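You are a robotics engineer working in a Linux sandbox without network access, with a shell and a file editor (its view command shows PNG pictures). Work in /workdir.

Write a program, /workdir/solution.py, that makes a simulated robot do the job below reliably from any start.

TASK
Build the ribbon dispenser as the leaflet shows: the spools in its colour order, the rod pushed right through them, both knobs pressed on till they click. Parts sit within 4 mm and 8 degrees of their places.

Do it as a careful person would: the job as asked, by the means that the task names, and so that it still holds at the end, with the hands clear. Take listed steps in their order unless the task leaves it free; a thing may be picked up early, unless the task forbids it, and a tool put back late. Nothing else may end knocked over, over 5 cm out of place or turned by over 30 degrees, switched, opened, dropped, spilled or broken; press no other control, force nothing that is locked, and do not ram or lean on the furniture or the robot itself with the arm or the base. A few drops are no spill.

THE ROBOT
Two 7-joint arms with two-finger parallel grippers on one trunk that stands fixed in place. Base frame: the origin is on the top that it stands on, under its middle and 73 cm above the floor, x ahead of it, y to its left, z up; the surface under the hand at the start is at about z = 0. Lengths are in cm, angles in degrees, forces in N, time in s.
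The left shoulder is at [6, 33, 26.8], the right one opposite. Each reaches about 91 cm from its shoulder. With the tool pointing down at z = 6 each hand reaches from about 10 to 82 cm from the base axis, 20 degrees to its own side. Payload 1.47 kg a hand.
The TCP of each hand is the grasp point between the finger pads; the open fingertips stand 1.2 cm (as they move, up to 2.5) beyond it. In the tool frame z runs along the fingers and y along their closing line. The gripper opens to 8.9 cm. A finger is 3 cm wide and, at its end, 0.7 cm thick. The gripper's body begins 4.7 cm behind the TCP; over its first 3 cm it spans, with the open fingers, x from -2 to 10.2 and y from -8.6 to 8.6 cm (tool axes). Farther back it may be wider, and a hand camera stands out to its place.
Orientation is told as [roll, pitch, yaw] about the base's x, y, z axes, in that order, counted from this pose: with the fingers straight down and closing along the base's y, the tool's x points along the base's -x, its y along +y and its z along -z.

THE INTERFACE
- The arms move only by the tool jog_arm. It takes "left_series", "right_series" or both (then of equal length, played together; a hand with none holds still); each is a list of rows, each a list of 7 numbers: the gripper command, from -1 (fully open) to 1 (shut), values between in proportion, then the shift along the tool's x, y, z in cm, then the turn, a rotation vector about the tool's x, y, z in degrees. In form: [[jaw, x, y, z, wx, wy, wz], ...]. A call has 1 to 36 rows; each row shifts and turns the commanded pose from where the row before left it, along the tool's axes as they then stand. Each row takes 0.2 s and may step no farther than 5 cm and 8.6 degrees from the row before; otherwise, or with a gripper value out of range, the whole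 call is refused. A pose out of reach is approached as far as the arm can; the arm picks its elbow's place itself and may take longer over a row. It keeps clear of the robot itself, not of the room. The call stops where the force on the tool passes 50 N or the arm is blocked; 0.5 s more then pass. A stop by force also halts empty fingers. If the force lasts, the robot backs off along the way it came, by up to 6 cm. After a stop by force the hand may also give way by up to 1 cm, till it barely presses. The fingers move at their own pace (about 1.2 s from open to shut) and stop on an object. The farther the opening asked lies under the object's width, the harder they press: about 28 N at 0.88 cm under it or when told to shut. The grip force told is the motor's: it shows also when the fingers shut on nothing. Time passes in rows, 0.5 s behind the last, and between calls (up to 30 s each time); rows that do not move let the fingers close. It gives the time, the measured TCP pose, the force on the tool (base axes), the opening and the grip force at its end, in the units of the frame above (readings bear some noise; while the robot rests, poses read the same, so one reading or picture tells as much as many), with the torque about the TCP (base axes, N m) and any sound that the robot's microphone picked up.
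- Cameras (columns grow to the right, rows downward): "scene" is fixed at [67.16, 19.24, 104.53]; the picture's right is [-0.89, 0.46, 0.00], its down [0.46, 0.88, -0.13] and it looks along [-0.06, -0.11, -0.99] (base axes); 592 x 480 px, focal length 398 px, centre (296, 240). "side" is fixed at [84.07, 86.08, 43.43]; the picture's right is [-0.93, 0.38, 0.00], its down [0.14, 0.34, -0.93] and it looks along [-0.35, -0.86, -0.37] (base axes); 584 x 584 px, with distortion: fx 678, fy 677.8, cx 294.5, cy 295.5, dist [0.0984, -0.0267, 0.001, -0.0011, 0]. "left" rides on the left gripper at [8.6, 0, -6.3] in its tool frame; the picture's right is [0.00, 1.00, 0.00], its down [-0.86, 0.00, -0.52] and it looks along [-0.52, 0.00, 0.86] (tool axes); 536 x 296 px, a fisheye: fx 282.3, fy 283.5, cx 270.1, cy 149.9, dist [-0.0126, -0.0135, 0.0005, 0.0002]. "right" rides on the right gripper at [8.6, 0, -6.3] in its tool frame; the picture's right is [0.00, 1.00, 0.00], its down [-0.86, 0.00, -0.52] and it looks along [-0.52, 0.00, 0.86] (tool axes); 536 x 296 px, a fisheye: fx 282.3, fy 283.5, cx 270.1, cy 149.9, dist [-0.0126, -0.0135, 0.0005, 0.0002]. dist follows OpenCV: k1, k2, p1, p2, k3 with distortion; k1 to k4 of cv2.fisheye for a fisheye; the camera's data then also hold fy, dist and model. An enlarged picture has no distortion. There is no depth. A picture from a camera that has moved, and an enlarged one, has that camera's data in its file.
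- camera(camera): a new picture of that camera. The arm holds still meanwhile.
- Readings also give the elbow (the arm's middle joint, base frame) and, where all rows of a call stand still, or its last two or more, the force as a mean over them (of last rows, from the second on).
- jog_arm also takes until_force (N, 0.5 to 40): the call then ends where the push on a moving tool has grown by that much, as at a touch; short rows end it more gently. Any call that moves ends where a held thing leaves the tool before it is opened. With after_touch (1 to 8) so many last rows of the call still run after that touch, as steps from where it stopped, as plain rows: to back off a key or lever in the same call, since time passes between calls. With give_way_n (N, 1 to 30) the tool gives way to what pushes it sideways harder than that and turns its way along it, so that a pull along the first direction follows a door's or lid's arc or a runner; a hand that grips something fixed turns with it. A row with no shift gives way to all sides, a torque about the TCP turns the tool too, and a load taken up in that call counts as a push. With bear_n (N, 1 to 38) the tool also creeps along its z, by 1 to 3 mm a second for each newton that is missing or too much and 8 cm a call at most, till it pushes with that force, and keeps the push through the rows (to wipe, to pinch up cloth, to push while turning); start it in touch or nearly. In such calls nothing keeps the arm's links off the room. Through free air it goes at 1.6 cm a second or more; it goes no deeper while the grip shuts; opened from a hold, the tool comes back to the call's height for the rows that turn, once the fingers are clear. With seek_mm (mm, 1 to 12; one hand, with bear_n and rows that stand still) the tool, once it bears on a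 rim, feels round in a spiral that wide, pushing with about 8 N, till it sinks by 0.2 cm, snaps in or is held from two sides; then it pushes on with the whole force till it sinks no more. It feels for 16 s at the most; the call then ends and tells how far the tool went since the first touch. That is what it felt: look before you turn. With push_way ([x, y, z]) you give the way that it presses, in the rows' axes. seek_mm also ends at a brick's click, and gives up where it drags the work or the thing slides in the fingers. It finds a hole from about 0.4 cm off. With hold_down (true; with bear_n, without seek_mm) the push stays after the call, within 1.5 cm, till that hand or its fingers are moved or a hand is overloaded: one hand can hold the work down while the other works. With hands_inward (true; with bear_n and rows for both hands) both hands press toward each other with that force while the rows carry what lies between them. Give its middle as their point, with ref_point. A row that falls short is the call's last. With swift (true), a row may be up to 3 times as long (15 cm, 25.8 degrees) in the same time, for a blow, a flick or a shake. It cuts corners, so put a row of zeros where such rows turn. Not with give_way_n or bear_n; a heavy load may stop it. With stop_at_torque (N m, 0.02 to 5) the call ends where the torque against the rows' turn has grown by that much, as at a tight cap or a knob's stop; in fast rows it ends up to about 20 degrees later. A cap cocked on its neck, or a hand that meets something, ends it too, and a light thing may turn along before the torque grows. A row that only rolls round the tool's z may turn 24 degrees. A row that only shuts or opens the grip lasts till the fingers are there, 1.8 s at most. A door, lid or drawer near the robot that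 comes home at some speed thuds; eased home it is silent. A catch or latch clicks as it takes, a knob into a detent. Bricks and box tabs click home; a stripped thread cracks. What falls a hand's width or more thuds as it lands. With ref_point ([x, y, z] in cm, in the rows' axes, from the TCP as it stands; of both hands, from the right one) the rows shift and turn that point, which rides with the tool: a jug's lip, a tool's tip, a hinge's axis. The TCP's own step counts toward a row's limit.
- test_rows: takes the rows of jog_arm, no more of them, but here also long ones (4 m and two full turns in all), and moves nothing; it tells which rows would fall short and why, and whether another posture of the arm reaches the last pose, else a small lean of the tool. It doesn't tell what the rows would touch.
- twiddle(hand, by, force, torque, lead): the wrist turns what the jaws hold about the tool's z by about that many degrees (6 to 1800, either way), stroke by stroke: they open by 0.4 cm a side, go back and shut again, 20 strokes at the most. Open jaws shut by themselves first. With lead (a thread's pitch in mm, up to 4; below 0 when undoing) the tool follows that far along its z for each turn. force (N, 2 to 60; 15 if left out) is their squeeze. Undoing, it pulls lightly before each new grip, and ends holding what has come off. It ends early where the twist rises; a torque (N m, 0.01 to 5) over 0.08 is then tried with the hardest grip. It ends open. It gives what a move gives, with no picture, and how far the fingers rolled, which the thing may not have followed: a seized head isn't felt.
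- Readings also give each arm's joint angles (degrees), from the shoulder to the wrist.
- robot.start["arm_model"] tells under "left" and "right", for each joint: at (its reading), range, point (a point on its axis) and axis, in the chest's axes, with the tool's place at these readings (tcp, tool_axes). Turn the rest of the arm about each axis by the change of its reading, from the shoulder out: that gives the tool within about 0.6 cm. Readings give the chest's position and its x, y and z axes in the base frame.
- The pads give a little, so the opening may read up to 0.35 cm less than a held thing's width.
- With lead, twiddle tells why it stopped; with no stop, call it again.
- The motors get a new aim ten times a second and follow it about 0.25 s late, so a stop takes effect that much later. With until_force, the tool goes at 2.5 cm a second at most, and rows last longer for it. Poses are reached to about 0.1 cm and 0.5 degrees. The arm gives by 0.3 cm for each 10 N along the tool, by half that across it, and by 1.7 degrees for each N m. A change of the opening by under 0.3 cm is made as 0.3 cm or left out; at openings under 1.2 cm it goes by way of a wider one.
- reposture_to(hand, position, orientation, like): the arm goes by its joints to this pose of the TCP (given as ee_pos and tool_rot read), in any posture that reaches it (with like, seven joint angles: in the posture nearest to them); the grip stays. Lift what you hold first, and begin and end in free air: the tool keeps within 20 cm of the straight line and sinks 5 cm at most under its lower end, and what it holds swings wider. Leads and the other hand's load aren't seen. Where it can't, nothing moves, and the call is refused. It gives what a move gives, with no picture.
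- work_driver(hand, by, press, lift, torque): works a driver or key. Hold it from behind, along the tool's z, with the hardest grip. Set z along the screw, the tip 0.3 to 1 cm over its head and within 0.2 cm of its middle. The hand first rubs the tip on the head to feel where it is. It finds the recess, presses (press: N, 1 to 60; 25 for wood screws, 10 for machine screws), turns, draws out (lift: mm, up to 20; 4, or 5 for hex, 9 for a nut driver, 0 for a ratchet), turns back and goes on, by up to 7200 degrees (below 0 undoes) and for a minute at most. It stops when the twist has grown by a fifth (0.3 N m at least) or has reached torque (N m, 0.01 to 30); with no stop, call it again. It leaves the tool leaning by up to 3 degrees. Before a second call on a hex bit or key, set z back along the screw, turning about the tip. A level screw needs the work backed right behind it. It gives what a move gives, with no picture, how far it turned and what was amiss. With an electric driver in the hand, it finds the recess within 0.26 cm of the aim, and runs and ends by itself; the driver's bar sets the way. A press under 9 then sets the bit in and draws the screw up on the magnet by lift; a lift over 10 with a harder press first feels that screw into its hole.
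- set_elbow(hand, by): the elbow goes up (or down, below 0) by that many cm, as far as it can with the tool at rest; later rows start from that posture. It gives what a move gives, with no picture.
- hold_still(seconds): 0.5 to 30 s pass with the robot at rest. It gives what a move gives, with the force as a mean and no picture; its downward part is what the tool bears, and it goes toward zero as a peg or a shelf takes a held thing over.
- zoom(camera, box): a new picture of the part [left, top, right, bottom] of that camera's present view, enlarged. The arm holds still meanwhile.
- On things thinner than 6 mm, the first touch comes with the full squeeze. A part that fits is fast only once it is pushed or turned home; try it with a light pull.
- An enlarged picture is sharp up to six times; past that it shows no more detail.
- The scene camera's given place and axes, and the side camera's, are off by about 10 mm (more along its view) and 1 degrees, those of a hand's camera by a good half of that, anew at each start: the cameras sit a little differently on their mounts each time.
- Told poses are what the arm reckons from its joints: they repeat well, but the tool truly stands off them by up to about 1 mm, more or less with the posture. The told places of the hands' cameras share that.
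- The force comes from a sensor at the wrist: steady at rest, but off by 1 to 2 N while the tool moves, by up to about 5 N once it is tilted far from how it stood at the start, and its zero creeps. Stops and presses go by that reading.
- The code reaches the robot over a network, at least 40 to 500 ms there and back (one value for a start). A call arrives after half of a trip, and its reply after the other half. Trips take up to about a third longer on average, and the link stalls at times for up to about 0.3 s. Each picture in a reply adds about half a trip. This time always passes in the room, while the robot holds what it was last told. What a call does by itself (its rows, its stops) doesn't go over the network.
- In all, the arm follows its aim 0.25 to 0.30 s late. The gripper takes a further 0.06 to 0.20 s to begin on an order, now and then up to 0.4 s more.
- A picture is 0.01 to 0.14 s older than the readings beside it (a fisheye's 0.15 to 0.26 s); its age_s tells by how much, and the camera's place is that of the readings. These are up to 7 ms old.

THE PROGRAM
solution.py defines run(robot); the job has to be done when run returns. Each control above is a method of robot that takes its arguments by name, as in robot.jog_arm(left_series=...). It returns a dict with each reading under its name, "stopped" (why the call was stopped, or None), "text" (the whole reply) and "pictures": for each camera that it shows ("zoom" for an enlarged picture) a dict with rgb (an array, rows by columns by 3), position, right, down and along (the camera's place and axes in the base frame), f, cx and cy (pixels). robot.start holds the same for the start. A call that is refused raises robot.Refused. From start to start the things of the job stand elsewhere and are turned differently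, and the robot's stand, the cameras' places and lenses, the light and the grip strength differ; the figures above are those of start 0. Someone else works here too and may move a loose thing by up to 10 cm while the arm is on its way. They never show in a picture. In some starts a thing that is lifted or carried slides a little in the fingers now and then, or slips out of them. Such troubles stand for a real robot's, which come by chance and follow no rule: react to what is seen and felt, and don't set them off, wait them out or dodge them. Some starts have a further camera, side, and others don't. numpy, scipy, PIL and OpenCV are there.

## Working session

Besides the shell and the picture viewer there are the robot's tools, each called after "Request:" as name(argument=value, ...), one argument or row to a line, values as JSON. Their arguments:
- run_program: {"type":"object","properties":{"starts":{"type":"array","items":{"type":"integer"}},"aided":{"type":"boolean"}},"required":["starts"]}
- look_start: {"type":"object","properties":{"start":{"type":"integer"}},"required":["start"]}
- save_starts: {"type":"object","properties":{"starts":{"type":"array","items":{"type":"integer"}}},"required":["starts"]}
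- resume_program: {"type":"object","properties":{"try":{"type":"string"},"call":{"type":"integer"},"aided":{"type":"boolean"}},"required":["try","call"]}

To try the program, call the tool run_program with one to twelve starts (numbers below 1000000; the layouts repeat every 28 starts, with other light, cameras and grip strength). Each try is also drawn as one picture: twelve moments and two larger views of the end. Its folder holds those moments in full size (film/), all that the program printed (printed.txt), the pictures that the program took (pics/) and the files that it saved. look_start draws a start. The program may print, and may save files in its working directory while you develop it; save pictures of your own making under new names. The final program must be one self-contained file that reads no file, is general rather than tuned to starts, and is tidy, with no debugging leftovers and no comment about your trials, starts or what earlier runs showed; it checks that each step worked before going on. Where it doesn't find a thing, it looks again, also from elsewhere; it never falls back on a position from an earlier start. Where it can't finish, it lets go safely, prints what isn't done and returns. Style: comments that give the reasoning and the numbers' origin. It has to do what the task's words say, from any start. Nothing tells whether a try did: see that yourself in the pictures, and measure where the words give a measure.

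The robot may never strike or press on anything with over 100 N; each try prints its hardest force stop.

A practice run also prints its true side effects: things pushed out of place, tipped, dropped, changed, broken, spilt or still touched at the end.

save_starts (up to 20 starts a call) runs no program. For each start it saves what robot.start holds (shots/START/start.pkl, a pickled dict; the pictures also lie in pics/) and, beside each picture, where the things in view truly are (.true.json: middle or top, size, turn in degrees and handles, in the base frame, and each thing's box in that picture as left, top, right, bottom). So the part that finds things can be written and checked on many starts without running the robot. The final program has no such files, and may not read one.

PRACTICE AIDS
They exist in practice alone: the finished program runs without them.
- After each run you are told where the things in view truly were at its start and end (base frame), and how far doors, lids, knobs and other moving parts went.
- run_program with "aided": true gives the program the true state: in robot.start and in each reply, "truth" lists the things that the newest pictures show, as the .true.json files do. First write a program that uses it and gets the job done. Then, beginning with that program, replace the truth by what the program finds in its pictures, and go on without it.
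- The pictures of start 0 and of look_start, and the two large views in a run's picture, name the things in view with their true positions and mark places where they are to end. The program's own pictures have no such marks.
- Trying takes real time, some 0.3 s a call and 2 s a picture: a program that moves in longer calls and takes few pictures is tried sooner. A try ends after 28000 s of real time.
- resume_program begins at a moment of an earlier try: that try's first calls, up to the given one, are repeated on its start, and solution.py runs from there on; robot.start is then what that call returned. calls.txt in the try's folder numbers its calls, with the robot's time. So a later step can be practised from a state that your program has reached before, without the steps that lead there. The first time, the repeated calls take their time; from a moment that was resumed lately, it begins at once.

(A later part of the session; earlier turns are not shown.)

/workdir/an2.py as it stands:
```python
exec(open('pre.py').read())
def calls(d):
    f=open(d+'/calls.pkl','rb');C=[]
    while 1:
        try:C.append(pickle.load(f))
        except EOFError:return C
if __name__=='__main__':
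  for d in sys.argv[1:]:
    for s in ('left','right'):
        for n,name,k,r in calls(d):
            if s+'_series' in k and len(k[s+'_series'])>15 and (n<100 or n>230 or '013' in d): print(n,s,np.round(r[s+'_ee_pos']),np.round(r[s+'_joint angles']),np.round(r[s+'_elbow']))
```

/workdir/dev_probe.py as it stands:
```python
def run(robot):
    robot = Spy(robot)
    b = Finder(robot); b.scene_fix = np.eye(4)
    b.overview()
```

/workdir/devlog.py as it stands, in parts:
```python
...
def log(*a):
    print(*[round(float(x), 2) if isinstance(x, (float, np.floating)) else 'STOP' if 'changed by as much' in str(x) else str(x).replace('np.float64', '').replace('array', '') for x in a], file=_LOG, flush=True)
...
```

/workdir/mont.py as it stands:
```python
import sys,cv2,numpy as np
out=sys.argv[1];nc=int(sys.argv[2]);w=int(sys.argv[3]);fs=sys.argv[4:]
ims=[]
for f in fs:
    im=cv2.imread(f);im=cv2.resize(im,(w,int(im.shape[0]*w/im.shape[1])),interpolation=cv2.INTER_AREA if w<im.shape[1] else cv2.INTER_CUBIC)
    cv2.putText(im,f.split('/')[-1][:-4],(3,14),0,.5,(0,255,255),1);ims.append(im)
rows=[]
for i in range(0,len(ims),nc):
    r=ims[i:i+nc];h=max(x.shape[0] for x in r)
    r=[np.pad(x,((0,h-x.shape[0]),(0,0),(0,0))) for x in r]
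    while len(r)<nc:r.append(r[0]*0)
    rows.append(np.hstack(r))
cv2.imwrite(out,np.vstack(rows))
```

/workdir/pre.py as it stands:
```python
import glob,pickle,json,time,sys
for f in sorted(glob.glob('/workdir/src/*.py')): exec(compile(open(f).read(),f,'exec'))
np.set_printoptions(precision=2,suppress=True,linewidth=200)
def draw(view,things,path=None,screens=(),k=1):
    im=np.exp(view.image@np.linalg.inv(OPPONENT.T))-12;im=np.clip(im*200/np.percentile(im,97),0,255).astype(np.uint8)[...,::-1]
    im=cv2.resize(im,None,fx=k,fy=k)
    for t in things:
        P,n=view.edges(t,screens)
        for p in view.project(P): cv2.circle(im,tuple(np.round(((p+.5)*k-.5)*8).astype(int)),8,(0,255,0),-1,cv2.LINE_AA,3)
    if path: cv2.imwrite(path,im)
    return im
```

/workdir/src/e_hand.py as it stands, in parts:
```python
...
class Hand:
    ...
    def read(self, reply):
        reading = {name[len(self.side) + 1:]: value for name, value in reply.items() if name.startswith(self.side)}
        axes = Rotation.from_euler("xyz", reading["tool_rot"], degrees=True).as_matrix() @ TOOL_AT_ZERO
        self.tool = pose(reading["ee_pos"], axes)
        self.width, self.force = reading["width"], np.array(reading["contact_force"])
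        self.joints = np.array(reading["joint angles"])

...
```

```bash
cd /workdir && for s in 5 6 3; do echo "## $s"; grep -A120 "== bar" runs/014_start$s/log.txt | cut -c1-110 | grep -v "eased\|pressed\|straightened\|hover\| at \|^\[" | head -38; done; grep -A22 "== rod" runs/014_start6/log.txt | grep "^ rod\| push"| cut -c1-120; ls runs/014_start6/pics | grep png | tail -22 | tr '\n' ' '
```

```text
## 5
== bar call 299 t 600.6 wall 899.18 {'camera': 6, 'jog_arm': 734, 'reposture_to': 6, 'zoom': 62, 'hold_still':
plan bar left 6.55 (([ 0., -0.,  0.]), (-62.16132760909217)) (([ 0., -0.,  0.]), (-54.642586980154306)) 8 2
measure bar (0.97, ([59.97,  7.97,  1.63]), ([-0.03, -0.03,  0.03, -0.15, -0.16, -0.05]))
 grip 1.61 [-0.3  1.1 -0.7]
 load 0.9 [-0.   -0.01 -0.04 -0.    0.3   0.04] 1.61 [-0.1  1.4 -0.8]
 base (0.74, 142, ([ 0.13, -0.07,  0.  ,  0.  ,  0.  , -0.  ]))
 down [-0.   -0.07 -1.91  0.05  0.25 -0.46] [-0.2  1.  -0.6]
 press [ 0.05 -0.14 -1.91  0.16  0.45 -0.46] [ 0.  -0.3  2.3]
 load 0.9 [ 0.   -0.   -0.02 -0.   -0.04  0.03] 1.61 [-0.5  0.7 -0.8]
 base (0.71, 143, ([ 0.11, -0.08,  0.  , -0.  , -0.  , -0.  ]))
 down [ 0.02  0.04 -0.72  0.06 -0.8   0.17] [-0.1 -0.3 -1. ]
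 press [ 0.02 -0.01 -0.64  0.06 -0.4   0.27] [-0.4 -0.2  1.7]
 load 0.8 [ 0.05 -0.   -0.07 -0.   -1.78 -0.12] 1.61 [-0.1  0.9 -0.7]
 base (0.35, 130, ([ 0.16,  0.16, -0.  , -0.  , -0.  ,  0.01]))
 down [ 0.03  0.07 -0.75 -0.04  0.23 -0.25] [-0.1  0.3 -0.9]
 press [-0.01  0.02  0.02  0.06  0.03 -0.35] [-0.5  0.4  0.3]
measure bar (0.94, ([46.3 ,  8.09,  4.14]), ([ 0.02,  0.12, -0.  , -0.03,  0.  ,  0.2 ]))
 OFF bar ((0.12129456433207514), (0.19862635853022947)) [ 0.02  0.12 -0.  ]
== knob call 343 t 665.4 wall 1129.31 {'camera': 6, 'jog_arm': 949, 'reposture_to': 6, 'zoom': 69, 'hold_still
plan knob left 4.0 (([ 0., -0.,  0.]), (34.09917512425949)) (([ 0., -0.,  0.]), (41.471268890515205)) 441 2
measure knob (0.9, ([47.96, 29.92,  1.08]), ([-0.04, -0.08, -0.02, -0.01, -0.01, -0.  ]))
 grip 1.77 [ 0.1  1.6 -0.5]
 load 0.78 [ 0.03 -0.03 -0.06  0.01 -0.01  0.  ] 1.77 [ 0.1  0.8 -0.6]
 base None
 down [ 0.02 -0.03 -0.75  0.09 -0.01  0.28] [-0.1  0.8 -0.6]
   #356 jog_arm heard: snap
 press [ 0.11 -0.08  0.32  0.09  0.09  0.28] [-0.5  2.1  2.7]
measure knob (0.89, ([46.23, -2.43,  4.65]), ([-0.08,  0.07,  0.01, -0.01, -0.01, -0.01]))
 OFF knob ((0.10716517696017724), (0.016246333846382865)) [-0.04  0.1   0.01]
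 top 4.13 0.0
 top 4.15
== knob call 371 t 711.1 wall 1263.4 {'camera': 6, 'jog_arm': 1076, 'reposture_to': 6, 'zoom': 71, 'hold_still
plan knob left 3.98 (([ 0., -0.,  0.]), (24.569431581944116)) (([ 0., -0.,  0.]), (19.848131543670547)) 420 2
measure knob (0.89, ([47.95, 36.94,  1.06]), ([-0.05, -0.06, -0.04, -0.01, -0.01,  0.  ]))
 grip 1.77 [-0.3  0.8 -0.4]
 load 0.78 [ 0.03  0.03 -0.05  0.01 -0.11 -0.  ] 1.77 [ 0.   0.6 -0.4]
 base None
 down [ 0.09  0.03 -0.9   0.2  -0.21  0.08] [-0.1  1.  -0.2]
## 6
== bar call 302 t 584.7 wall 948.95 {'camera': 5, 'jog_arm': 794, 'reposture_to': 5, 'zoom': 59, 'hold_still':
MISHAP no grasp for the bar 302
== knob call 305 t 584.7 wall 951.79 {'camera': 5, 'jog_arm': 794, 'reposture_to': 5, 'zoom': 62, 'hold_still'
plan knob left 4.11 (([ 0., -0.,  0.]), (47.19959066542134)) (([ 0., -0.,  0.]), (48.334330803399666)) 861 2
measure knob (0.9, ([47.94, 19.98,  1.08]), ([-0.06, -0.02, -0.02, -0.01, -0.02,  0.  ]))
 grip 1.77 [-0.2  0.1  0.5]
 load 0.79 [-0.01 -0.04 -0.04 -0.01 -0.06 -0.  ] 1.77 [-0.2  0.3  0.3]
 base (0.57, 95, ([-0.04, -0.05, -0.  ,  0.  ,  0.  ,  0.  ]))
 down [ 0.   -0.03 -0.12 -0.23 -0.05  0.06] [-0.4  0.3  0.9]
measure knob (0.9, ([ 46.28, -12.6 ,   4.76]), ([ 0.03, -0.06,  0.13, -0.01, -0.02,  0.01]))
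 OFF knob ((0.14973018571131022), (0.02432695643815059)) [-0.01 -0.07  0.13]
 top 4.25 0.0
   #323 jog_arm heard: snap
 top 4.13
== knob call 330 t 625.6 wall 1061.26 {'camera': 5, 'jog_arm': 897, 'reposture_to': 5, 'zoom': 65, 'hold_still
plan knob left 4.02 (([ 0., -0.,  0.]), (38.12975852515393)) (([ 0., -0.,  0.]), (31.140464637195436)) 420 2
measure knob (0.89, ([47.96, 26.98,  1.11]), ([-0.04, -0.02,  0.01, -0.01, -0.02,  0.  ]))
 grip 1.77 [-0.1  0.2  0.3]
 load 0.81 [ 0.03  0.   -0.02  0.01  0.14  0.  ] 1.77 [-0.2  0.1  0.3]
 base (0.56, 102, ([-0.04, -0.04,  0.  , -0.  ,  0.  , -0.  ]))
 down [ 0.03  0.02 -0.12 -0.21 -0.15 -0.04] [-0.4  0.2  0.8]
measure knob (0.89, ([46.28,  8.37,  4.76]), ([ 0.02, -0.1 ,  0.13, -0.01, -0.02,  0.  ]))
 OFF knob ((0.16852366002342237), (0.021824659943309635)) [-0.03 -0.1   0.13]
 top 4.27 0.0
   #349 jog_arm heard: snap
 top 4.13
## 3
== bar call 258 t 550.4 wall 808.57 {'camera': 17, 'jog_arm': 634, 'zoom': 64, 'hold_still': 59, 'reposture_to
plan bar right 6.96 (([ 0., -0.,  0.]), (-64.68622242584232)) (([ 0., -0.,  0.]), (-58.42116452539075)) 4 2
measure bar (0.96, ([65.05, -8.47,  1.67]), ([-0.02,  0.06,  0.07, -0.24,  0.  ,  0.  ]))
 grip 1.6 [-0.1 -0.8 -0.3]
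 load 0.89 [-0.01  0.12  0.04 -0.01  0.09 -0.04] 1.6 [ 0.1 -0.8 -1. ]
 base (0.69, 159, ([ 0.14, -0.1 ,  0.  ,  0.  , -0.  , -0.  ]))
 down [ 0.08  0.03 -1.82 -0.01  0.03  0.17] [-0.5 -1.1 -0.1]
 press [ 0.03  0.03 -1.55 -0.21 -0.07 -0.03] [-0.2 -1.4 -1. ]
 load 0.89 [ 0.    0.   -0.02  0.   -0.07 -0.08] 1.6 [-0.1 -0.6 -1.1]
 base (0.72, 208, ([ 0.21, -0.12,  0.  , -0.  ,  0.  , -0.  ]))
 down [-0.03 -0.06 -1.98 -0.11  0.06 -0.02] [ 0.3 -0.7 -0.3]
 press [ 0.06 -0.16 -1.93  0.19  0.16 -0.12] [1.  0.5 2.9]
 load 0.89 [ 0.   -0.01 -0.09  0.   -0.32  0.07] 1.6 [ 0.1 -0.8 -0.9]
 base (0.66, 209, ([ 0.2 , -0.09,  0.  ,  0.  ,  0.  , -0.  ]))
 down [ 0.11 -0.03 -2.   -0.4   0.04  0.06] [-0.5 -0.9  0.6]
 press [ 0.13 -0.06 -2.   -0.2   0.44 -0.04] [ 1.2 -0.6  1.8]
 load 0.89 [-0.    0.01  0.01  0.   -0.28 -0.02] 1.6 [-0.1 -0.8 -1.3]
 base (0.65, 205, ([ 0.18, -0.09,  0.  ,  0.  ,  0.  , -0.  ]))
 down [ 0.05 -0.06 -0.1  -0.2   0.06 -0.06] [-0.2 -0.6 -0.4]
measure bar (0.95, ([ 55.52, -18.16,   4.18]), ([ 0.1 , -0.12,  0.06, -0.21,  0.  ,  0.02]))
 OFF bar ((0.17166370070513595), (0.21324099490702747)) [ 0.1  -0.12  0.06]
== knob call 309 t 638.9 wall 1015.53 {'camera': 17, 'jog_arm': 822, 'zoom': 72, 'hold_still': 68, 'reposture_
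MISHAP no grasp for the knob 309
== knob call 314 t 644.8 wall 1023.15 {'camera': 18, 'jog_arm': 826, 'zoom': 75, 'hold_still': 68, 'reposture_
plan knob left 4.05 (([ 0., -0.,  0.]), (74.38426242947057)) (([ 0., -0.,  0.]), (76.18959087704337)) 861 2
measure knob (0.86, ([36.09,  3.48,  1.11]), ([-0.03, -0.01,  0.01,  0.  ,  0.03,  0.  ]))
 grip 1.77 [-0.2  0.2  0. ]
 load 0.7 [ 0.08  0.03 -0.07 -0.   -0.33 -0.  ] 1.77 [-0.3  0.  -0.1]
 base (0.45, 83, ([ 0.13, -0.2 ,  0.  , -0.  ,  0.  , -0.  ]))
 down [ 0.02  0.03 -0.99 -0.21  0.04 -0.08] [-0.2  0.   0.1]
   #327 jog_arm heard: snap
 press [ 0.16  0.09  0.1  -0.31  0.34 -0.08] [ 2.3 -0.1  2.9]
measure knob (0.86, ([ 48.03, -10.8 ,   4.69]), ([ 0.02, -0.1 ,  0.09, -0.01,  0.02,  0.02]))
 OFF knob ((0.13253104058827456), (0.02441272326966978)) [ 0.02 -0.1   0.09]
 top 4.22 0.0
 top 4.24
 rod 0.69 [-0.03  1.45 -0.15] [-0.04  1.42  0.14]
 push False [ 0.11  0.17  0.02 -0.   -0.22  0.14] [ 0.1  0.7 -0.1]
 push True [-0.34  0.18 -0.01 -0.   -0.22  0.14] [ 0.1  0.9 -0.3]
314_zoom.png 318_zoom.png 323_zoom.png 328_zoom.png 330_zoom.png 342_zoom.png 343_left.png 345_zoom.png 346_zoom.png 347_zoom.png 348_zoom.png 349_zoom.png 350_zoom.png 353_zoom.png 361_zoom.png 367_zoom.png 379_zoom.png 387_zoom.png 394_zoom.png 403_zoom.png 404_zoom.png 405_zoom.png 
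```

```bash
cd /workdir && cat > t6.py <<'E'
import re,glob,json,sys,subprocess
fs=[]
for s in (1,5,6,8,9,10,11,15):
    d=f'runs/014_start{s}'; n=int(re.search(r'== rod call (\d+)',open(d+'/log.txt').read()).group(1))
    js=sorted([j for j in glob.glob(d+'/pics/*_zoom.json') if int(j.split('/')[-1].split('_')[0])>n],key=lambda j:int(j.split('/')[-1].split('_')[0]))
    fs+=[js[2][:-4]+'png',js[3][:-4]+'png']
print(fs)
subprocess.run(['python3','mont.py','v/a.png','4','430']+fs)
E
python3 t6.py
```

```text
['runs/014_start1/pics/275_zoom.png', 'runs/014_start1/pics/282_zoom.png', 'runs/014_start5/pics/282_zoom.png', 'runs/014_start5/pics/289_zoom.png', 'runs/014_start6/pics/286_zoom.png', 'runs/014_start6/pics/294_zoom.png', 'runs/014_start8/pics/285_zoom.png', 'runs/014_start8/pics/292_zoom.png', 'runs/014_start9/pics/279_zoom.png', 'runs/014_start9/pics/287_zoom.png', 'runs/014_start10/pics/235_zoom.png', 'runs/014_start10/pics/243_zoom.png', 'runs/014_start11/pics/284_zoom.png', 'runs/014_start11/pics/292_zoom.png', 'runs/014_start15/pics/276_zoom.png', 'runs/014_start15/pics/279_zoom.png']
```

View /workdir/v/a.png

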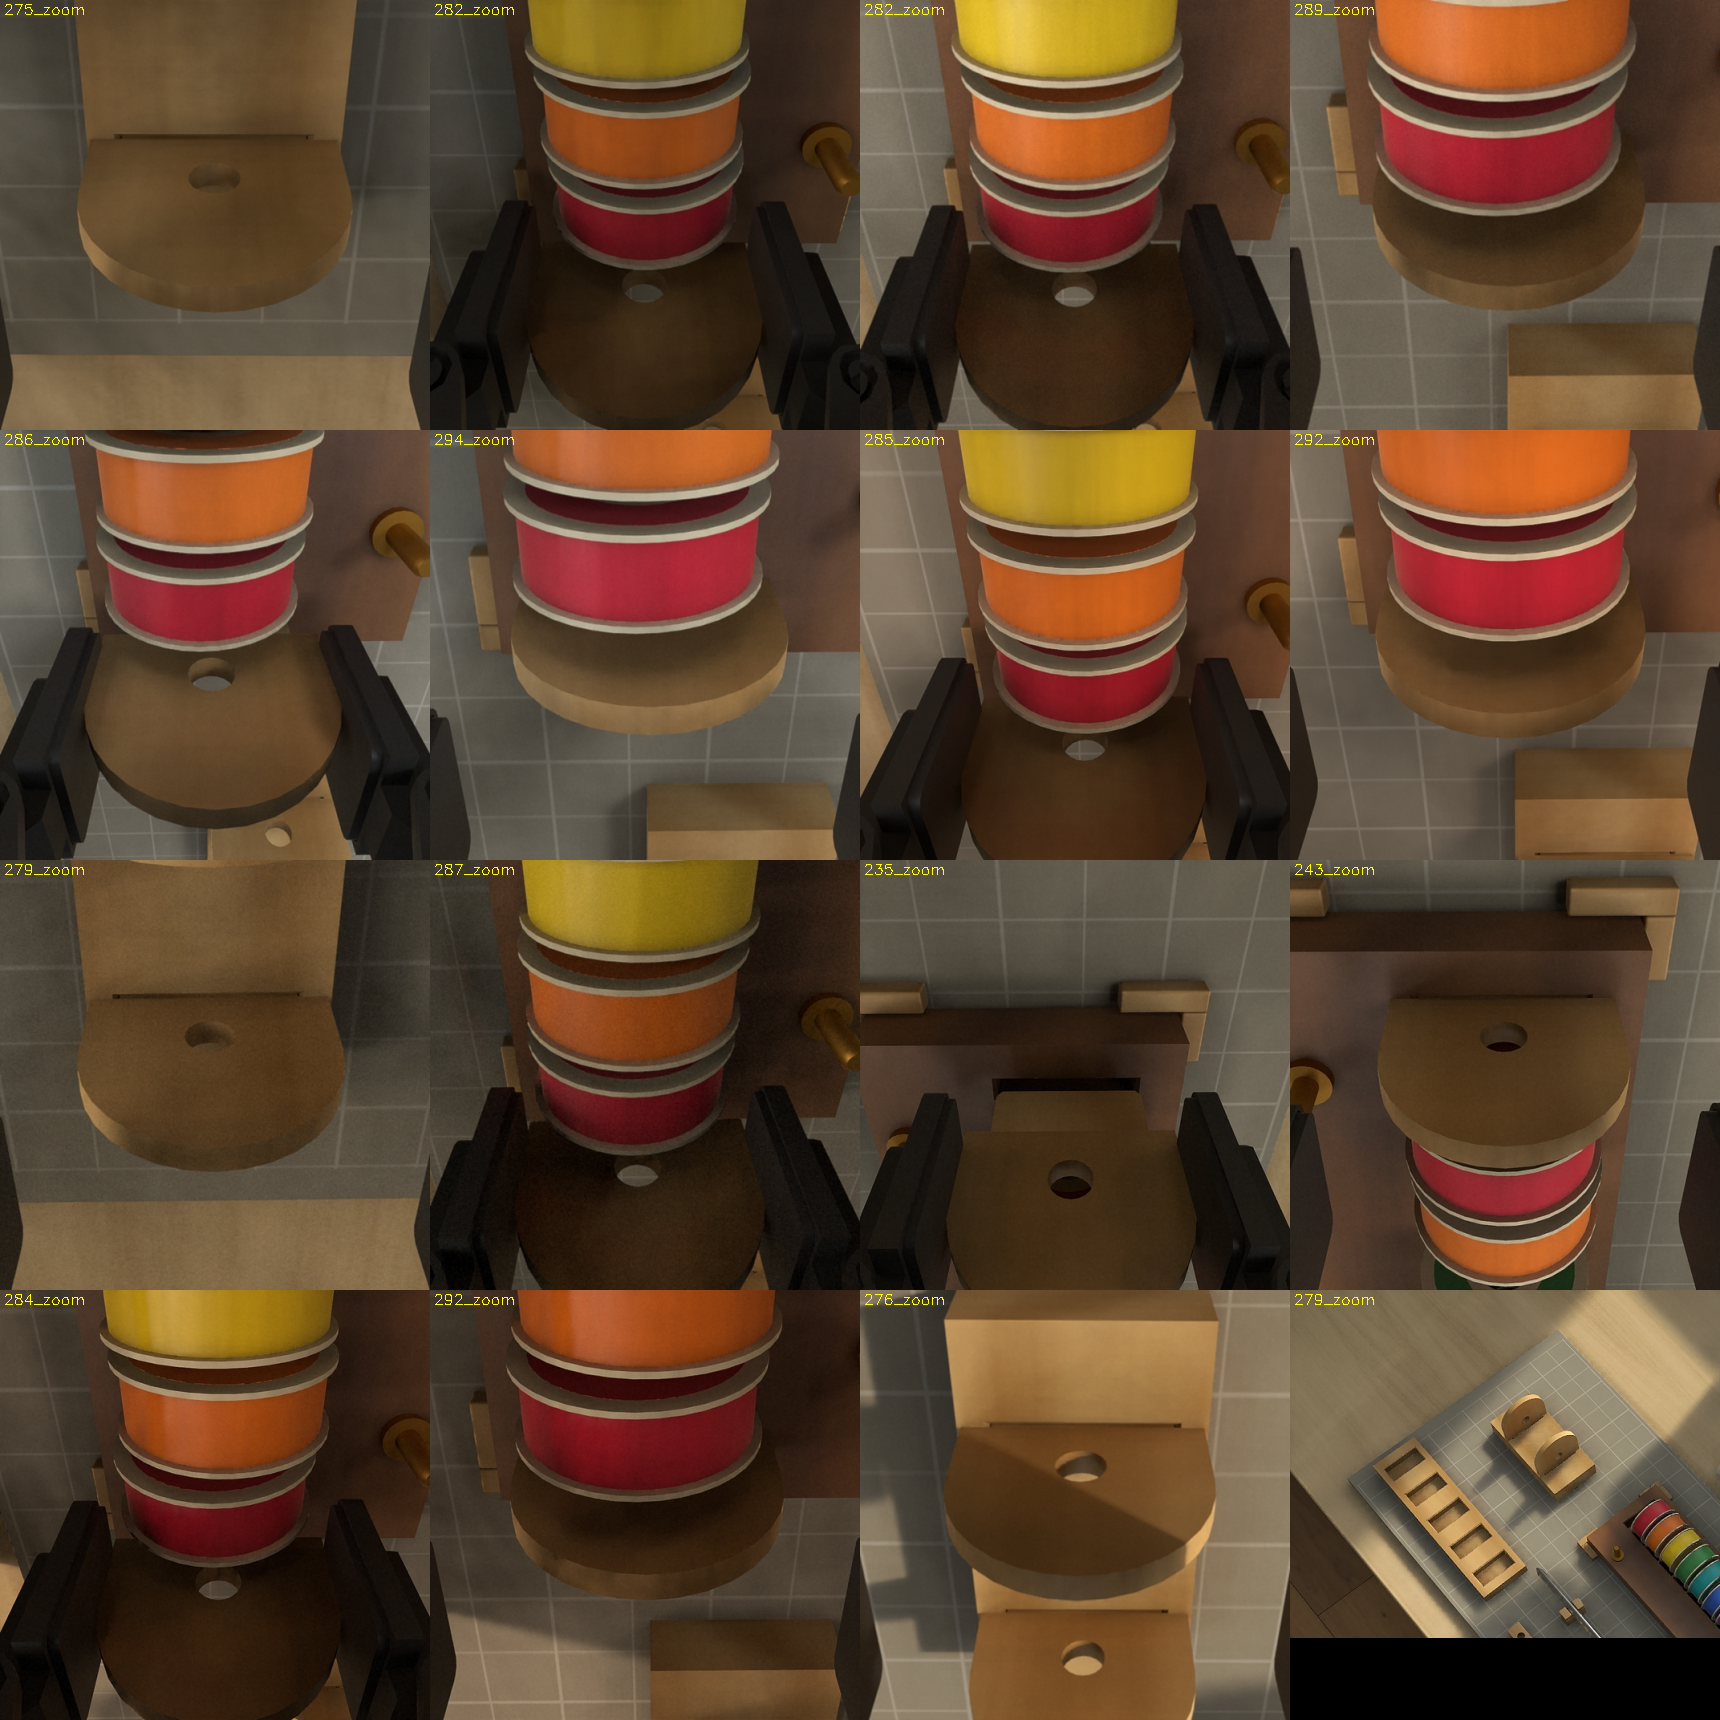

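```bash
cd /workdir && tail -n +270 runs/014_start6/calls.txt | head -8 | cut -c1-150; cat > t6.py <<'E'
import re,glob,json,sys,subprocess
fs=[]
for s in (1,5,6,8,9,10,11,15):
    d=f'runs/014_start{s}'; n=int(re.search(r'== rod call .*} (\d+)',open(d+'/log.txt').read()).group(1))
    js=sorted([j for j in glob.glob(d+'/pics/*.png') if not j.split('/')[-1].startswith('000')],key=lambda j:int(j.split('/')[-1].split('_')[0]))
    fs+=[js[n+2],js[n+3]]
subprocess.run(['python3','mont.py','v/a.png','4','400']+fs)
E
python3 t6.py
```

```text
270 515.2 s hold_still
271 515.4 s zoom
272 521.1 s jog_arm
273 526.3 s jog_arm
274 527.4 s hold_still
275 527.5 s zoom
276 530.5 s jog_arm
277 532.4 s jog_arm
```

View /workdir/v/a.png

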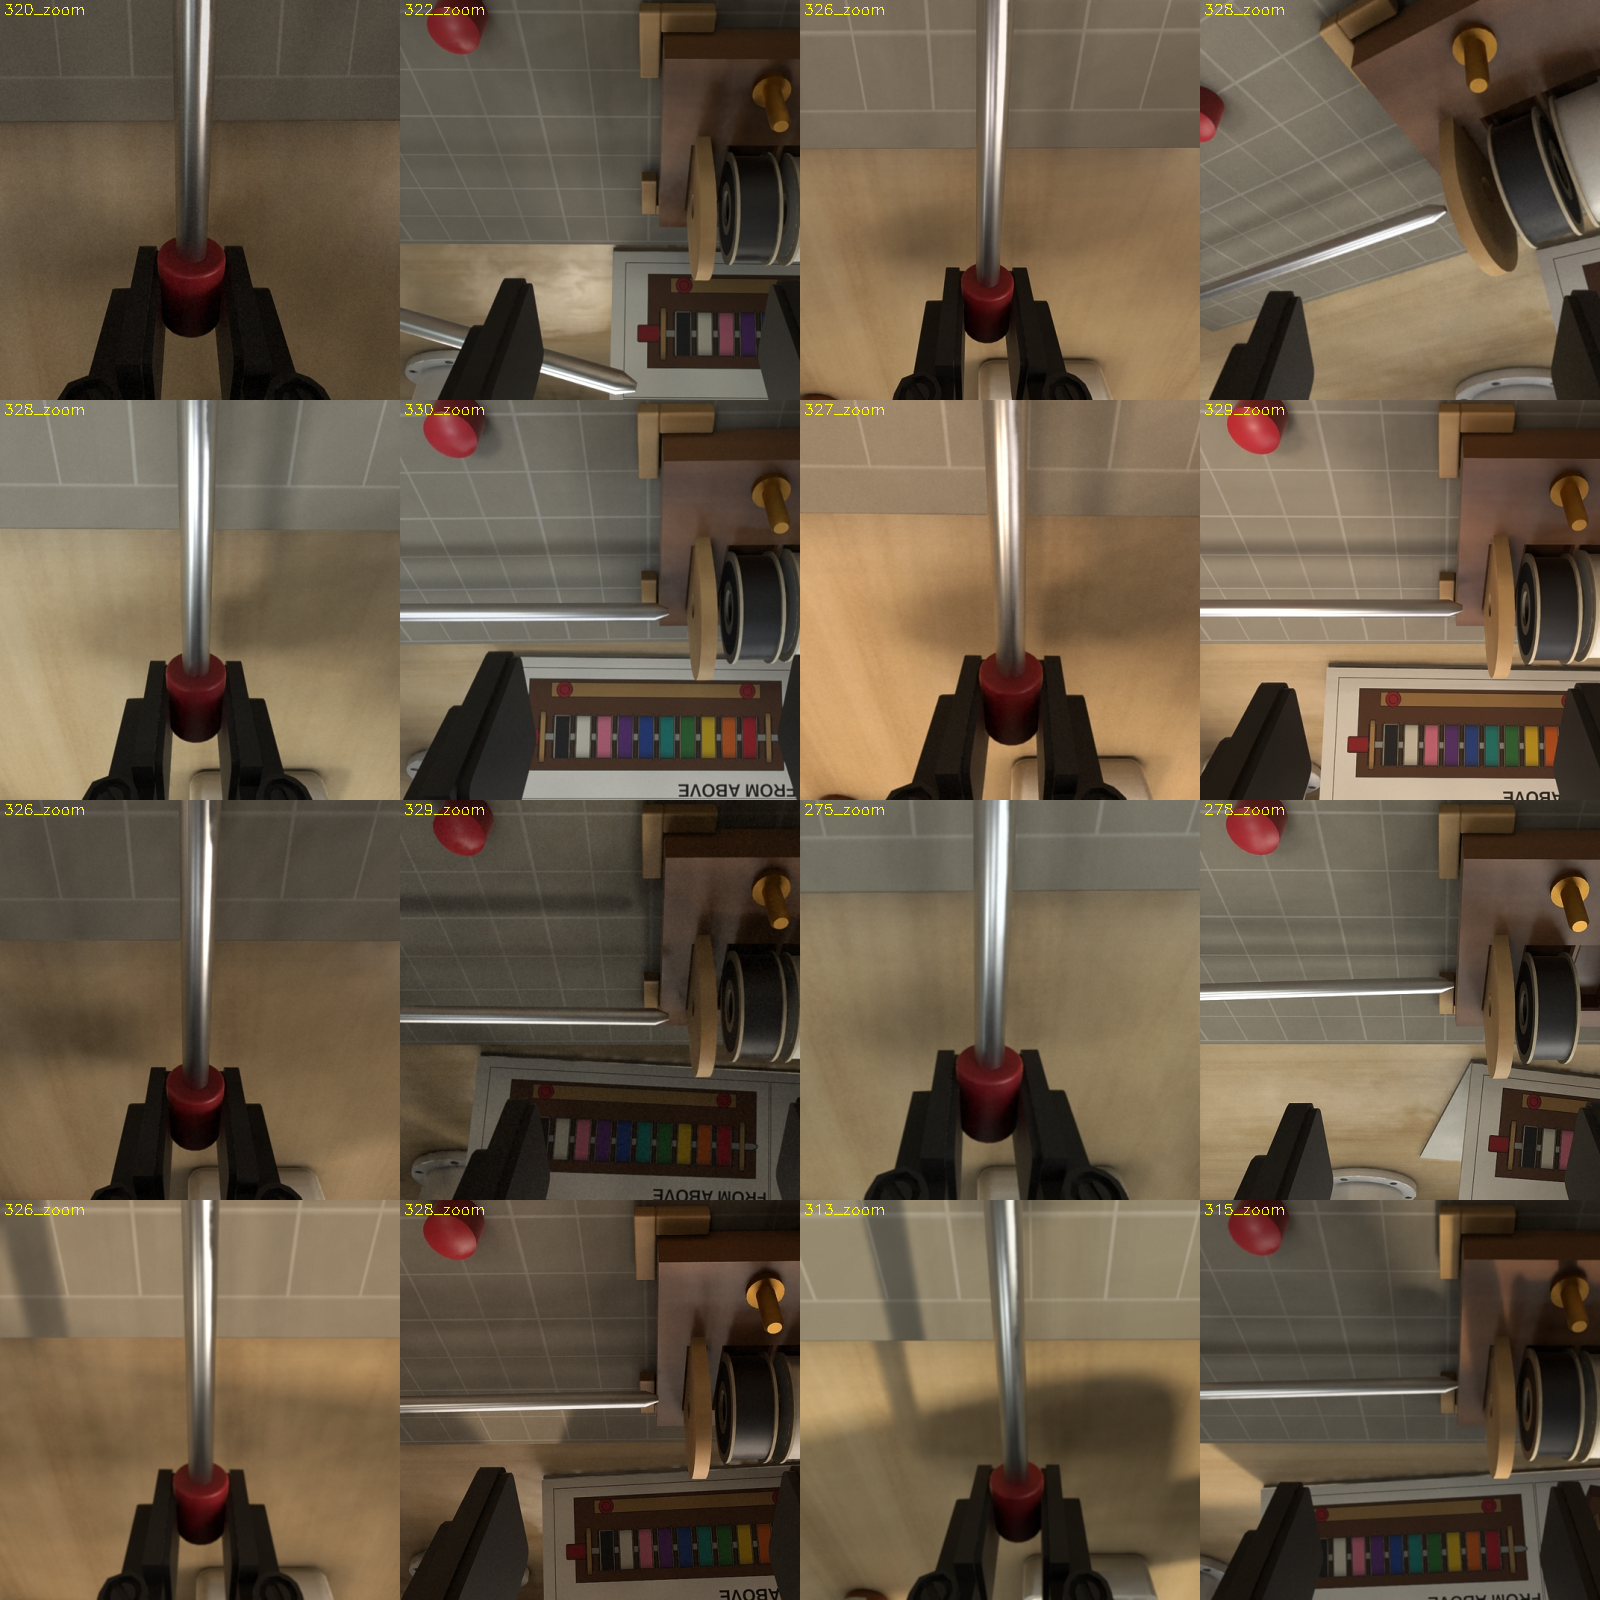

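```bash
cd /workdir && tail -n 14 runs/014_start5/log.txt | cut -c1-420; cat runs/014_start5/printed.txt | head; echo; tail -n 12 runs/014_start7/log.txt | cut -c1-330; echo; for s in 5 8; do grep -h "== \| load" runs/014_start$s/log.txt | cut -c1-70 | awk '/==/{n=$2;next}{print n,$0}' | cut -c1-75; done
```

```text
plan knob left 3.98 (([ 0., -0.,  0.]), (24.569431581944116)) (([ 0., -0.,  0.]), (19.848131543670547)) 420 2
measure knob (0.89, ([47.95, 36.94,  1.06]), ([-0.05, -0.06, -0.04, -0.01, -0.01,  0.  ]))
 at [ 0.    0.05  0.01  0.32 -0.    0.1 ] [ 0.1  1.4 -0.3]
 grip 1.77 [-0.3  0.8 -0.4]
 load 0.78 [ 0.03  0.03 -0.05  0.01 -0.11 -0.  ] 1.77 [ 0.   0.6 -0.4]
 base None
 hover [ 0.02  0.01 -0.1   0.15 -0.33  0.1 ]
 down [ 0.09  0.03 -0.9   0.2  -0.21  0.08] [-0.1  1.  -0.2]
  pressed [47.17 18.45  7.11] [-2.3  6.9 35.7]
  eased [47.1  18.47  7.17] [11.7  0.5  2.5]
 press [ 0.83 -0.01  0.17 -0.1   1.19 -0.21] [11.7  0.5  2.5]
measure knob None
MISHAP the knob isn't where it was 391
[{'name': 'push-on knob', 'centre': [46.3, -2.5, 5.5], 'size': [1.8, 1.8, 1.7], 'yaw': 62.0, 'tilt': 0, 'foot_top_z': [4.6, 6.3]}, {'name': 'push-on knob', 'centre': [50.4, 18.8, 2.0], 'size': [1.8, 1.8, 1.7], 'yaw': 101.0, 'tilt': 90, 'foot_top_z': [1.0, 3.0]}]
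rod the rod isn't where it was
knob the knob isn't where it was

 load 0.81 [ 0.13  0.   -0.15  0.    2.69 -0.06] 1.77 [-0.3  0.2 -0.3]
 load 0.77 [ 0.04 -0.01 -0.01 -0.    0.51  0.01] 1.77 [-0.1 -0.1 -0.2]
 rod 0.58 [0.04 1.45 0.19] [0.03 1.47 0.08]
 load 0.76 [ 0.03  0.   -0.04  0.   -0.09  0.05] 1.77 [-0.2  0.  -0.4]
 rod 0.55 [ 0.    1.44 -0.21] [-0.01  1.46 -0.51]
 load 0.76 [ 0.02 -0.01 -0.01  0.    0.08  0.02] 1.77 [-0.1 -0.1 -0.1]
 rod 0.56 [-0.04  1.49 -0.09] [-0.04  1.48  0.04]
 load 0.77 [ 0.    0.   -0.01 -0.   -0.19 -0.01] 1.77 [-0.3  0.1 -0.4]
 rod 0.59 [-0.04  1.48  0.02] [-0.04  1.49  0.03]
 push True [-26.96   0.1    1.08   0.11   0.08   0.06] [-0.4 -0.1 -0.2]
 push True [-29.12   0.11   1.2    0.11  -0.02   0.06] [-0.2  0.4 -0.2]
MISHAP rod stuck 301

red  load 0.87 [-0.04  0.03  0.04  0.    0.15  0.  ] 4.97 [-0.1  0.2  0.1]
orange  load 0.85 [-0.03 -0.07  0.02 -0.   -0.12 -0.16] 4.97 [-0.5  0.6  0.
yellow  load 0.87 [-0.01  0.04  0.03  0.    0.11 -0.03] 4.97 [-0.1  0.1  0.
green  load 0.84 [-0.04 -0.09  0.05 -0.   -0.07 -0.12] 4.97 [-0.3  0.8 -0.2
teal  load 0.88 [-0.02 -0.03 -0.02  0.    0.16 -0.03] 4.97 [-0.3 -0.2  0.4]
blue  load 0.85 [-0.02 -0.05  0.05 -0.    0.   -0.03] 4.97 [ 0.   0.8 -0.4]
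purple  load 0.89 [-0.03 -0.   -0.43 -0.    0.19 -0.04] 4.92 [0.1 0.1 0.5]
pink  load 0.82 [-0.01 -0.04  0.03 -0.   -0.01 -0.07] 4.97 [ 0.   0.4 -0.1]
white  load 0.8 [-0.05  0.01 -0.53  0.    0.1   0.  ] 4.92 [0.2 0.2 0.2]
black  load 0.89 [ 0.03  0.01 -0.01  0.    0.09 -0.02] 4.97 [0.2 0.5 0. ]
plate  load 0.78 [-0.04 -0.05  0.05 -0.03  0.54  0.01] 5.59 [0.2 0.  0.1]
plate  load 0.71 [-0.03 -0.07  0.81  0.01  0.28 -0.02] 5.59 [1.5 1.7 3. ]
rod  load 0.7 [ 0.03 -0.01 -0.06 -0.   -0.43 -0.08] 1.77 [-0.5  1.2 -1. ]
rod  load 0.73 [ 0.09 -0.03 -0.05 -0.    0.79 -0.18] 1.77 [-0.4  1.2 -0.8]
bar  load 0.9 [-0.   -0.01 -0.04 -0.    0.3   0.04] 1.61 [-0.1  1.4 -0.8]
bar  load 0.9 [ 0.   -0.   -0.02 -0.   -0.04  0.03] 1.61 [-0.5  0.7 -0.8]
bar  load 0.8 [ 0.05 -0.   -0.07 -0.   -1.78 -0.12] 1.61 [-0.1  0.9 -0.7]
knob  load 0.78 [ 0.03 -0.03 -0.06  0.01 -0.01  0.  ] 1.77 [ 0.1  0.8 -0.6]
knob  load 0.78 [ 0.03  0.03 -0.05  0.01 -0.11 -0.  ] 1.77 [ 0.   0.6 -0.4]
red  load 0.9 [-0.02  0.    0.03  0.    0.1  -0.02] 4.96 [ 0.2 -0.5  0. ]
orange  load 0.84 [-0.05 -0.01  0.01 -0.   -0.04  0.03] 4.96 [ 0.   0.1 -0.
yellow  load 0.9 [-0.02 -0.04  0.03 -0.    0.15 -0.  ] 4.96 [ 0.1 -0.1  0.4
green  load 0.82 [-0.06  0.03  0.01  0.   -0.11  0.03] 4.96 [ 0.  -0.2 -0.3
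teal  load 0.92 [-0.    0.    0.01  0.    0.05 -0.02] 4.96 [ 0.1 -0.5  0. ]
blue  load 0.85 [-0.05 -0.02  0.03 -0.   -0.2   0.01] 4.96 [-0.4 -0.4 -0.6]
purple  load 0.91 [-0.01  0.03  0.03  0.    0.16 -0.01] 4.96 [-0.2 -0.1  0.
pink  load 0.8 [-0.02 -0.    0.03 -0.   -0.13  0.01] 4.96 [-0.7 -0.4 -0.5]
white  load 0.85 [-0.04  0.05 -0.59  0.01  0.22  0.01] 4.92 [-0.2 -0.2  0.2
black  load 0.79 [-0.04  0.    0.03 -0.   -0.05  0.01] 4.96 [-0.6 -0.3 -0.4
plate  load 0.74 [-0.02  0.02  0.01  0.02  0.35 -0.01] 5.6 [ 0.   0.  -0.2]
plate  load 0.8 [-0.01 -0.01  0.39 -0.02  1.16 -0.  ] 5.6 [-0.2  0.3  0. ]
rod  load 0.64 [-0.1   0.01  0.05  0.   -0.31 -0.03] 1.76 [-0.8 -0.5 -0.6]
rod  load 0.69 [ 0.09 -0.01 -0.09  0.    1.79 -0.13] 1.76 [-0.8 -0.5 -0.5]
rod  load 0.68 [-0.05  0.01  0.07  0.    0.5   0.09] 1.76 [-0.7 -0.7 -0.7]
rod  load 0.67 [-0.03  0.    0.04  0.    0.18  0.02] 1.76 [-0.9 -0.6 -0.8]
rod  load 0.67 [ 0.02 -0.   -0.02  0.    0.08  0.05] 1.76 [-0.8 -0.6 -0.9]
```

```bash
cd /workdir && python3 mont.py v/a.png 4 400 $(ls runs/014_start5/pics/*.png | sort -t/ -k4 -n | tail -n 15 | head -12)
```

```text
(no output)
```

View /workdir/v/a.png

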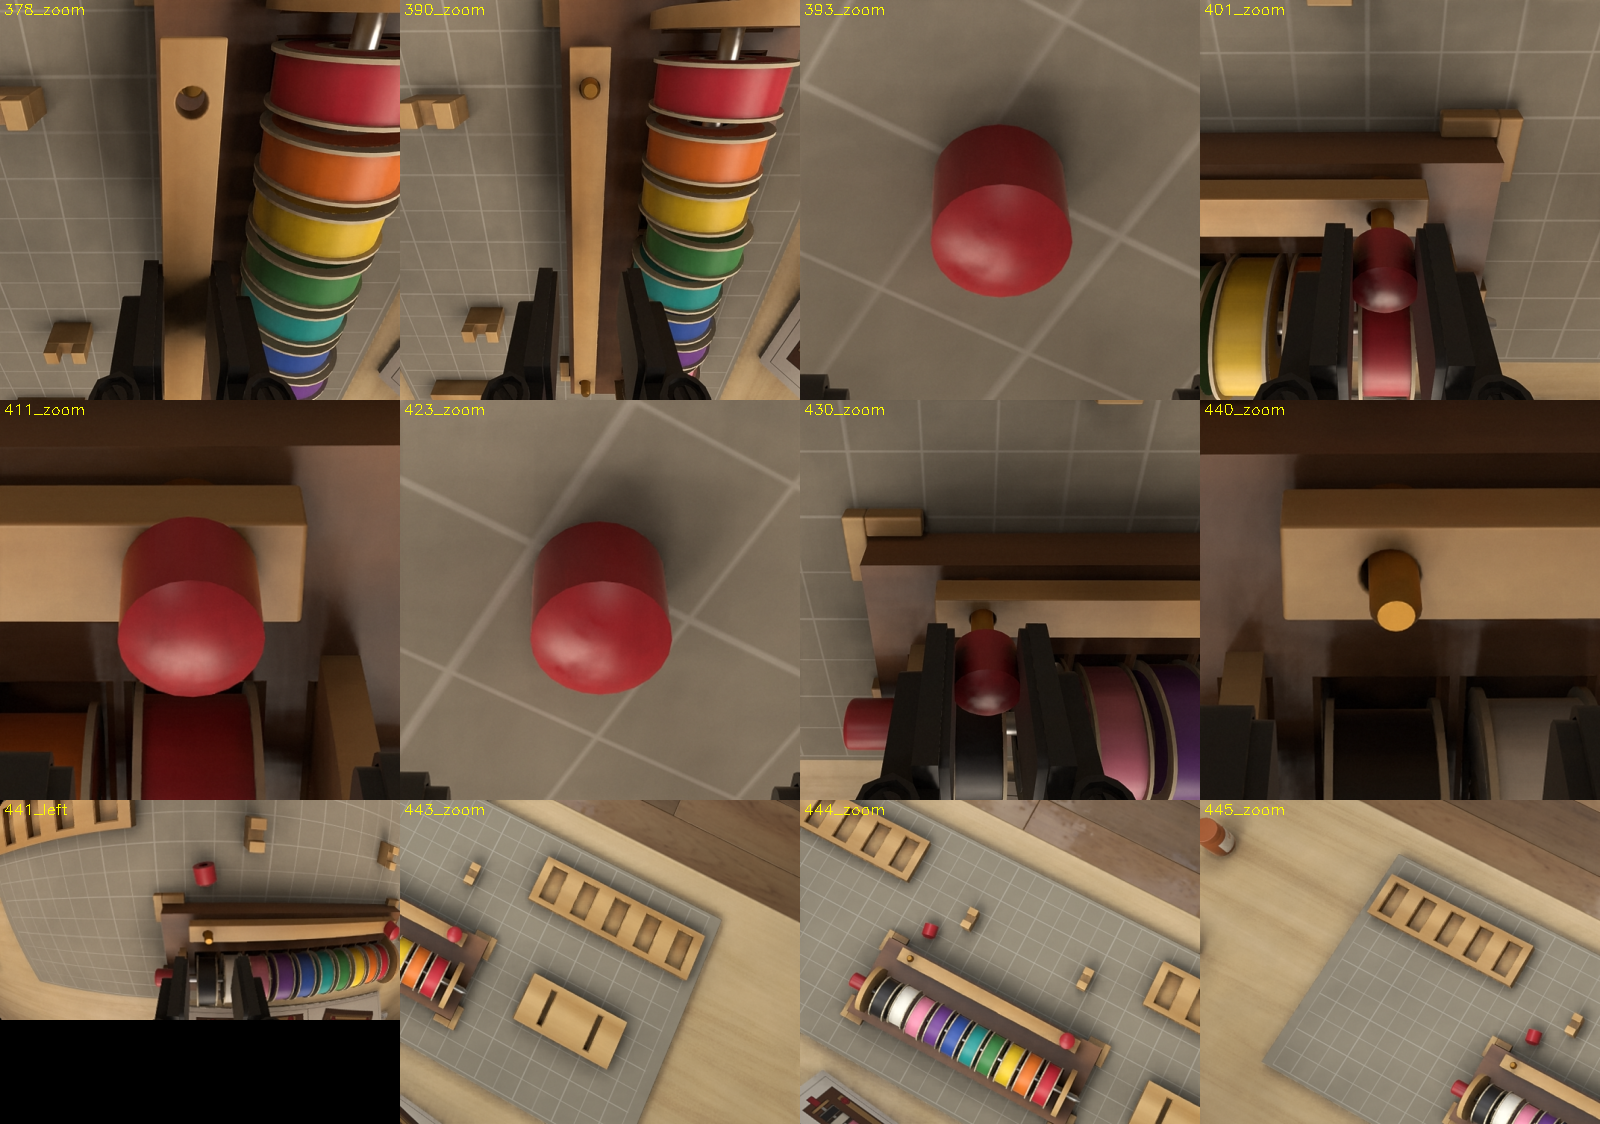

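```bash
cd /workdir
grep calib runs/014_start5/log.txt; sed -n 371,386p runs/014_start5/calls.txt | tr '\n' ';'; head -30 dev_res.py | cut -c1-200; python3 - <<'E'
exec(open('an2.py').read().split("if __name__")[0])
for n,name,k,r in calls('runs/014_start5'):
    if 376<n<388: print(n,name,len(k.get('left_series',[])),{a:b for a,b in k.items() if 'series' not in a},r['left_ee_pos'],r['left_tool_rot'],r['left_contact_force'])
E
```

```text
calib left [-0.55 -0.74 -0.07  0.1  -0.48  0.04 41.01  7.98 -0.05] 3.34 [0.74, 0.84, 0.85, 0.85, 0.81, 0.83]
calib right [-0.03 -0.25 -1.24 -0.15  0.3   0.29 40.95  8.06  0.08] 3.34 [0.73, 0.81, 0.83, 0.82, 0.8, 0.81]
371 711.1 s jog_arm;372 715.1 s jog_arm;373 716.3 s hold_still;374 716.5 s zoom;375 719.8 s jog_arm;376 721.8 s jog_arm;377 723.5 s jog_arm;378 726.9 s jog_arm;379 728.0 s jog_arm;380 729.2 s hold_still;381 729.4 s zoom;382 731.3 s jog_arm;383 734.0 s jog_arm;384 735.0 s jog_arm;385 735.9 s jog_arm;386 736.9 s jog_arm;def run(robot):
    robot = Spy(robot)
    robot.start = dict(robot.start, arm_model={'left': {'at': [38.22, -20.25, -15.39, 122.28, -5.36, 77.25, -155.19], 'range': [[-175.0, 175.0], [-116.0, 118.0], [-175.0, 175.0], [-3.0, 181.0], [-175.
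    b = Builder(robot); truth = [{'name': 'dispenser end plate', 'centre': [44.0, -32.0, 4.7], 'yaw': 90.0}, {'name': 'dispenser end plate', 'centre': [44.0, -26.0, 4.7], 'yaw': 90.0}, {'name': 'red r
    for h, v, z in zip(b.hands, ([0.04,0.16,-0.61,0.6,0.52,0.65,41.08,-2.05,-0.12], [0.01,0.55,-0.3,-0.28,-0.23,-0.45,41.06,-2.01,-0.02]), (3.4, 3.34)):
        h.mount = h.told_mount @ nudge(np.array(v[:6])); h.base = shift(v[6], v[7], z) @ turn(Z, v[8])
    b.base = Thing(BASE, h.base)
    for h in b.hands: b.park(h)
    for h in b.hands:
        b.travel(h, b.viewpoint(h, apply(h.base, (4, 0, 0)), 0, -10, 30)); h.grey = mat_hue(h.look(), h.base)
    b.hands[1].mount = shift(y=0.1) @ b.hands[1].mount
    for t in truth:
        n = t['name']; f = pose(t['centre']) @ turn(Z, t['yaw'] - 90)
        if 'spool' in n: b.parts.append(Part(SPOOLS, n.split()[0], f)); b.holders.append(Thing(RACK, f))
        elif 'plate' in n: f = f @ shift(z=-.1); b.parts.append(Part(PLATES, 'plate', f)); b.holders.append(Thing(PLATE_STAND, f))
        elif 'rod' in n: f = f @ shift(y=12.65); b.parts.append(Part(RODS, 'rod', f)); b.holders.append(Thing(ROD_RESTS, f))
        elif 'bar' in n: b.parts.append(Part(BARS, 'bar', f))
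        elif 'knob' in n: b.parts.append(Part(KNOBS, 'knob', f @ shift(z=-.9)))
    named = lambda n: [p for p in b.parts if p.name == n]
    jobs = [(named(c)[0], shift(0, (i - 4.5) * POCKET_PITCH, AXLE_Z)) for i, c in enumerate(COLOUR_ORDER)]
    jobs += [(p, shift(0, s * SLOT_Y, AXLE_Z)) for p, s in zip(named('plate'), (-1, 1))]
    jobs += [(named('rod')[0], shift(0, SLOT_Y + .3, AXLE_Z)), (named('bar')[0], shift(PIN_X, 0, COLLAR + .5))]
    jobs += [(p, shift(PIN_X, s * PIN_Y, COLLAR + 1)) for p, s in zip(named('knob'), (-1, 1))]
    for part, seat in jobs[:10]: part.frame = b.base.frame @ seat
    for part, seat in jobs[10:]:
        log('==', part.name, 'call', robot.n, 't', robot.t, 'wall', time.time() - robot.t0, {k: round(v) for k, v in robot.wall.items()}, robot.pics)
        try: b.put(part, seat)
        except Mishap as e:
            log('MISHAP', e); print(part.name, e)
            if any(h.load for h in b.hands): return
377 jog_arm 5 {} [47.93, 36.92, 6.37] [0.3, 0.0, -150.1] [0.2, 0.8, -0.6]
378 jog_arm 12 {} [46.29, 18.44, 9.65] [0.5, 0.0, -180.0] [0.0, 1.3, -0.3]
379 jog_arm 2 {'until_force': 6} [46.29, 18.45, 8.71] [0.1, -0.2, -179.9] [0.0, 0.7, -0.6]
380 hold_still 0 {'seconds': 0.5} [46.29, 18.45, 8.74] [0.1, -0.1, -180.0] [0.0, 0.6, -0.4]
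382 jog_arm 10 {'until_force': 4} [46.35, 18.43, 8.24] [0.1, -0.1, -180.0] [-0.1, 1.0, -0.2]
383 jog_arm 10 {'bear_n': 36, 'push_way': [0.001745328365898309, -0.001745325707611866, 0.9999969538288952]} [47.17, 18.45, 7.11] [0.1, 0.7, -179.9] [-2.3, 6.9, 35.7]
384 jog_arm 1 {} [47.12, 18.45, 7.13] [0.3, 1.1, -179.8] [7.7, 1.7, 11.6]
385 jog_arm 1 {} [47.12, 18.47, 7.16] [0.3, 1.2, -179.8] [10.6, 0.7, 4.7]
386 jog_arm 1 {} [47.1, 18.47, 7.17] [0.4, 1.3, -179.7] [11.7, 0.5, 2.5]
387 jog_arm 3 {} [47.1, 18.47, 7.17] [0.4, 1.3, -179.7] [0.3, 0.8, -0.8]
```

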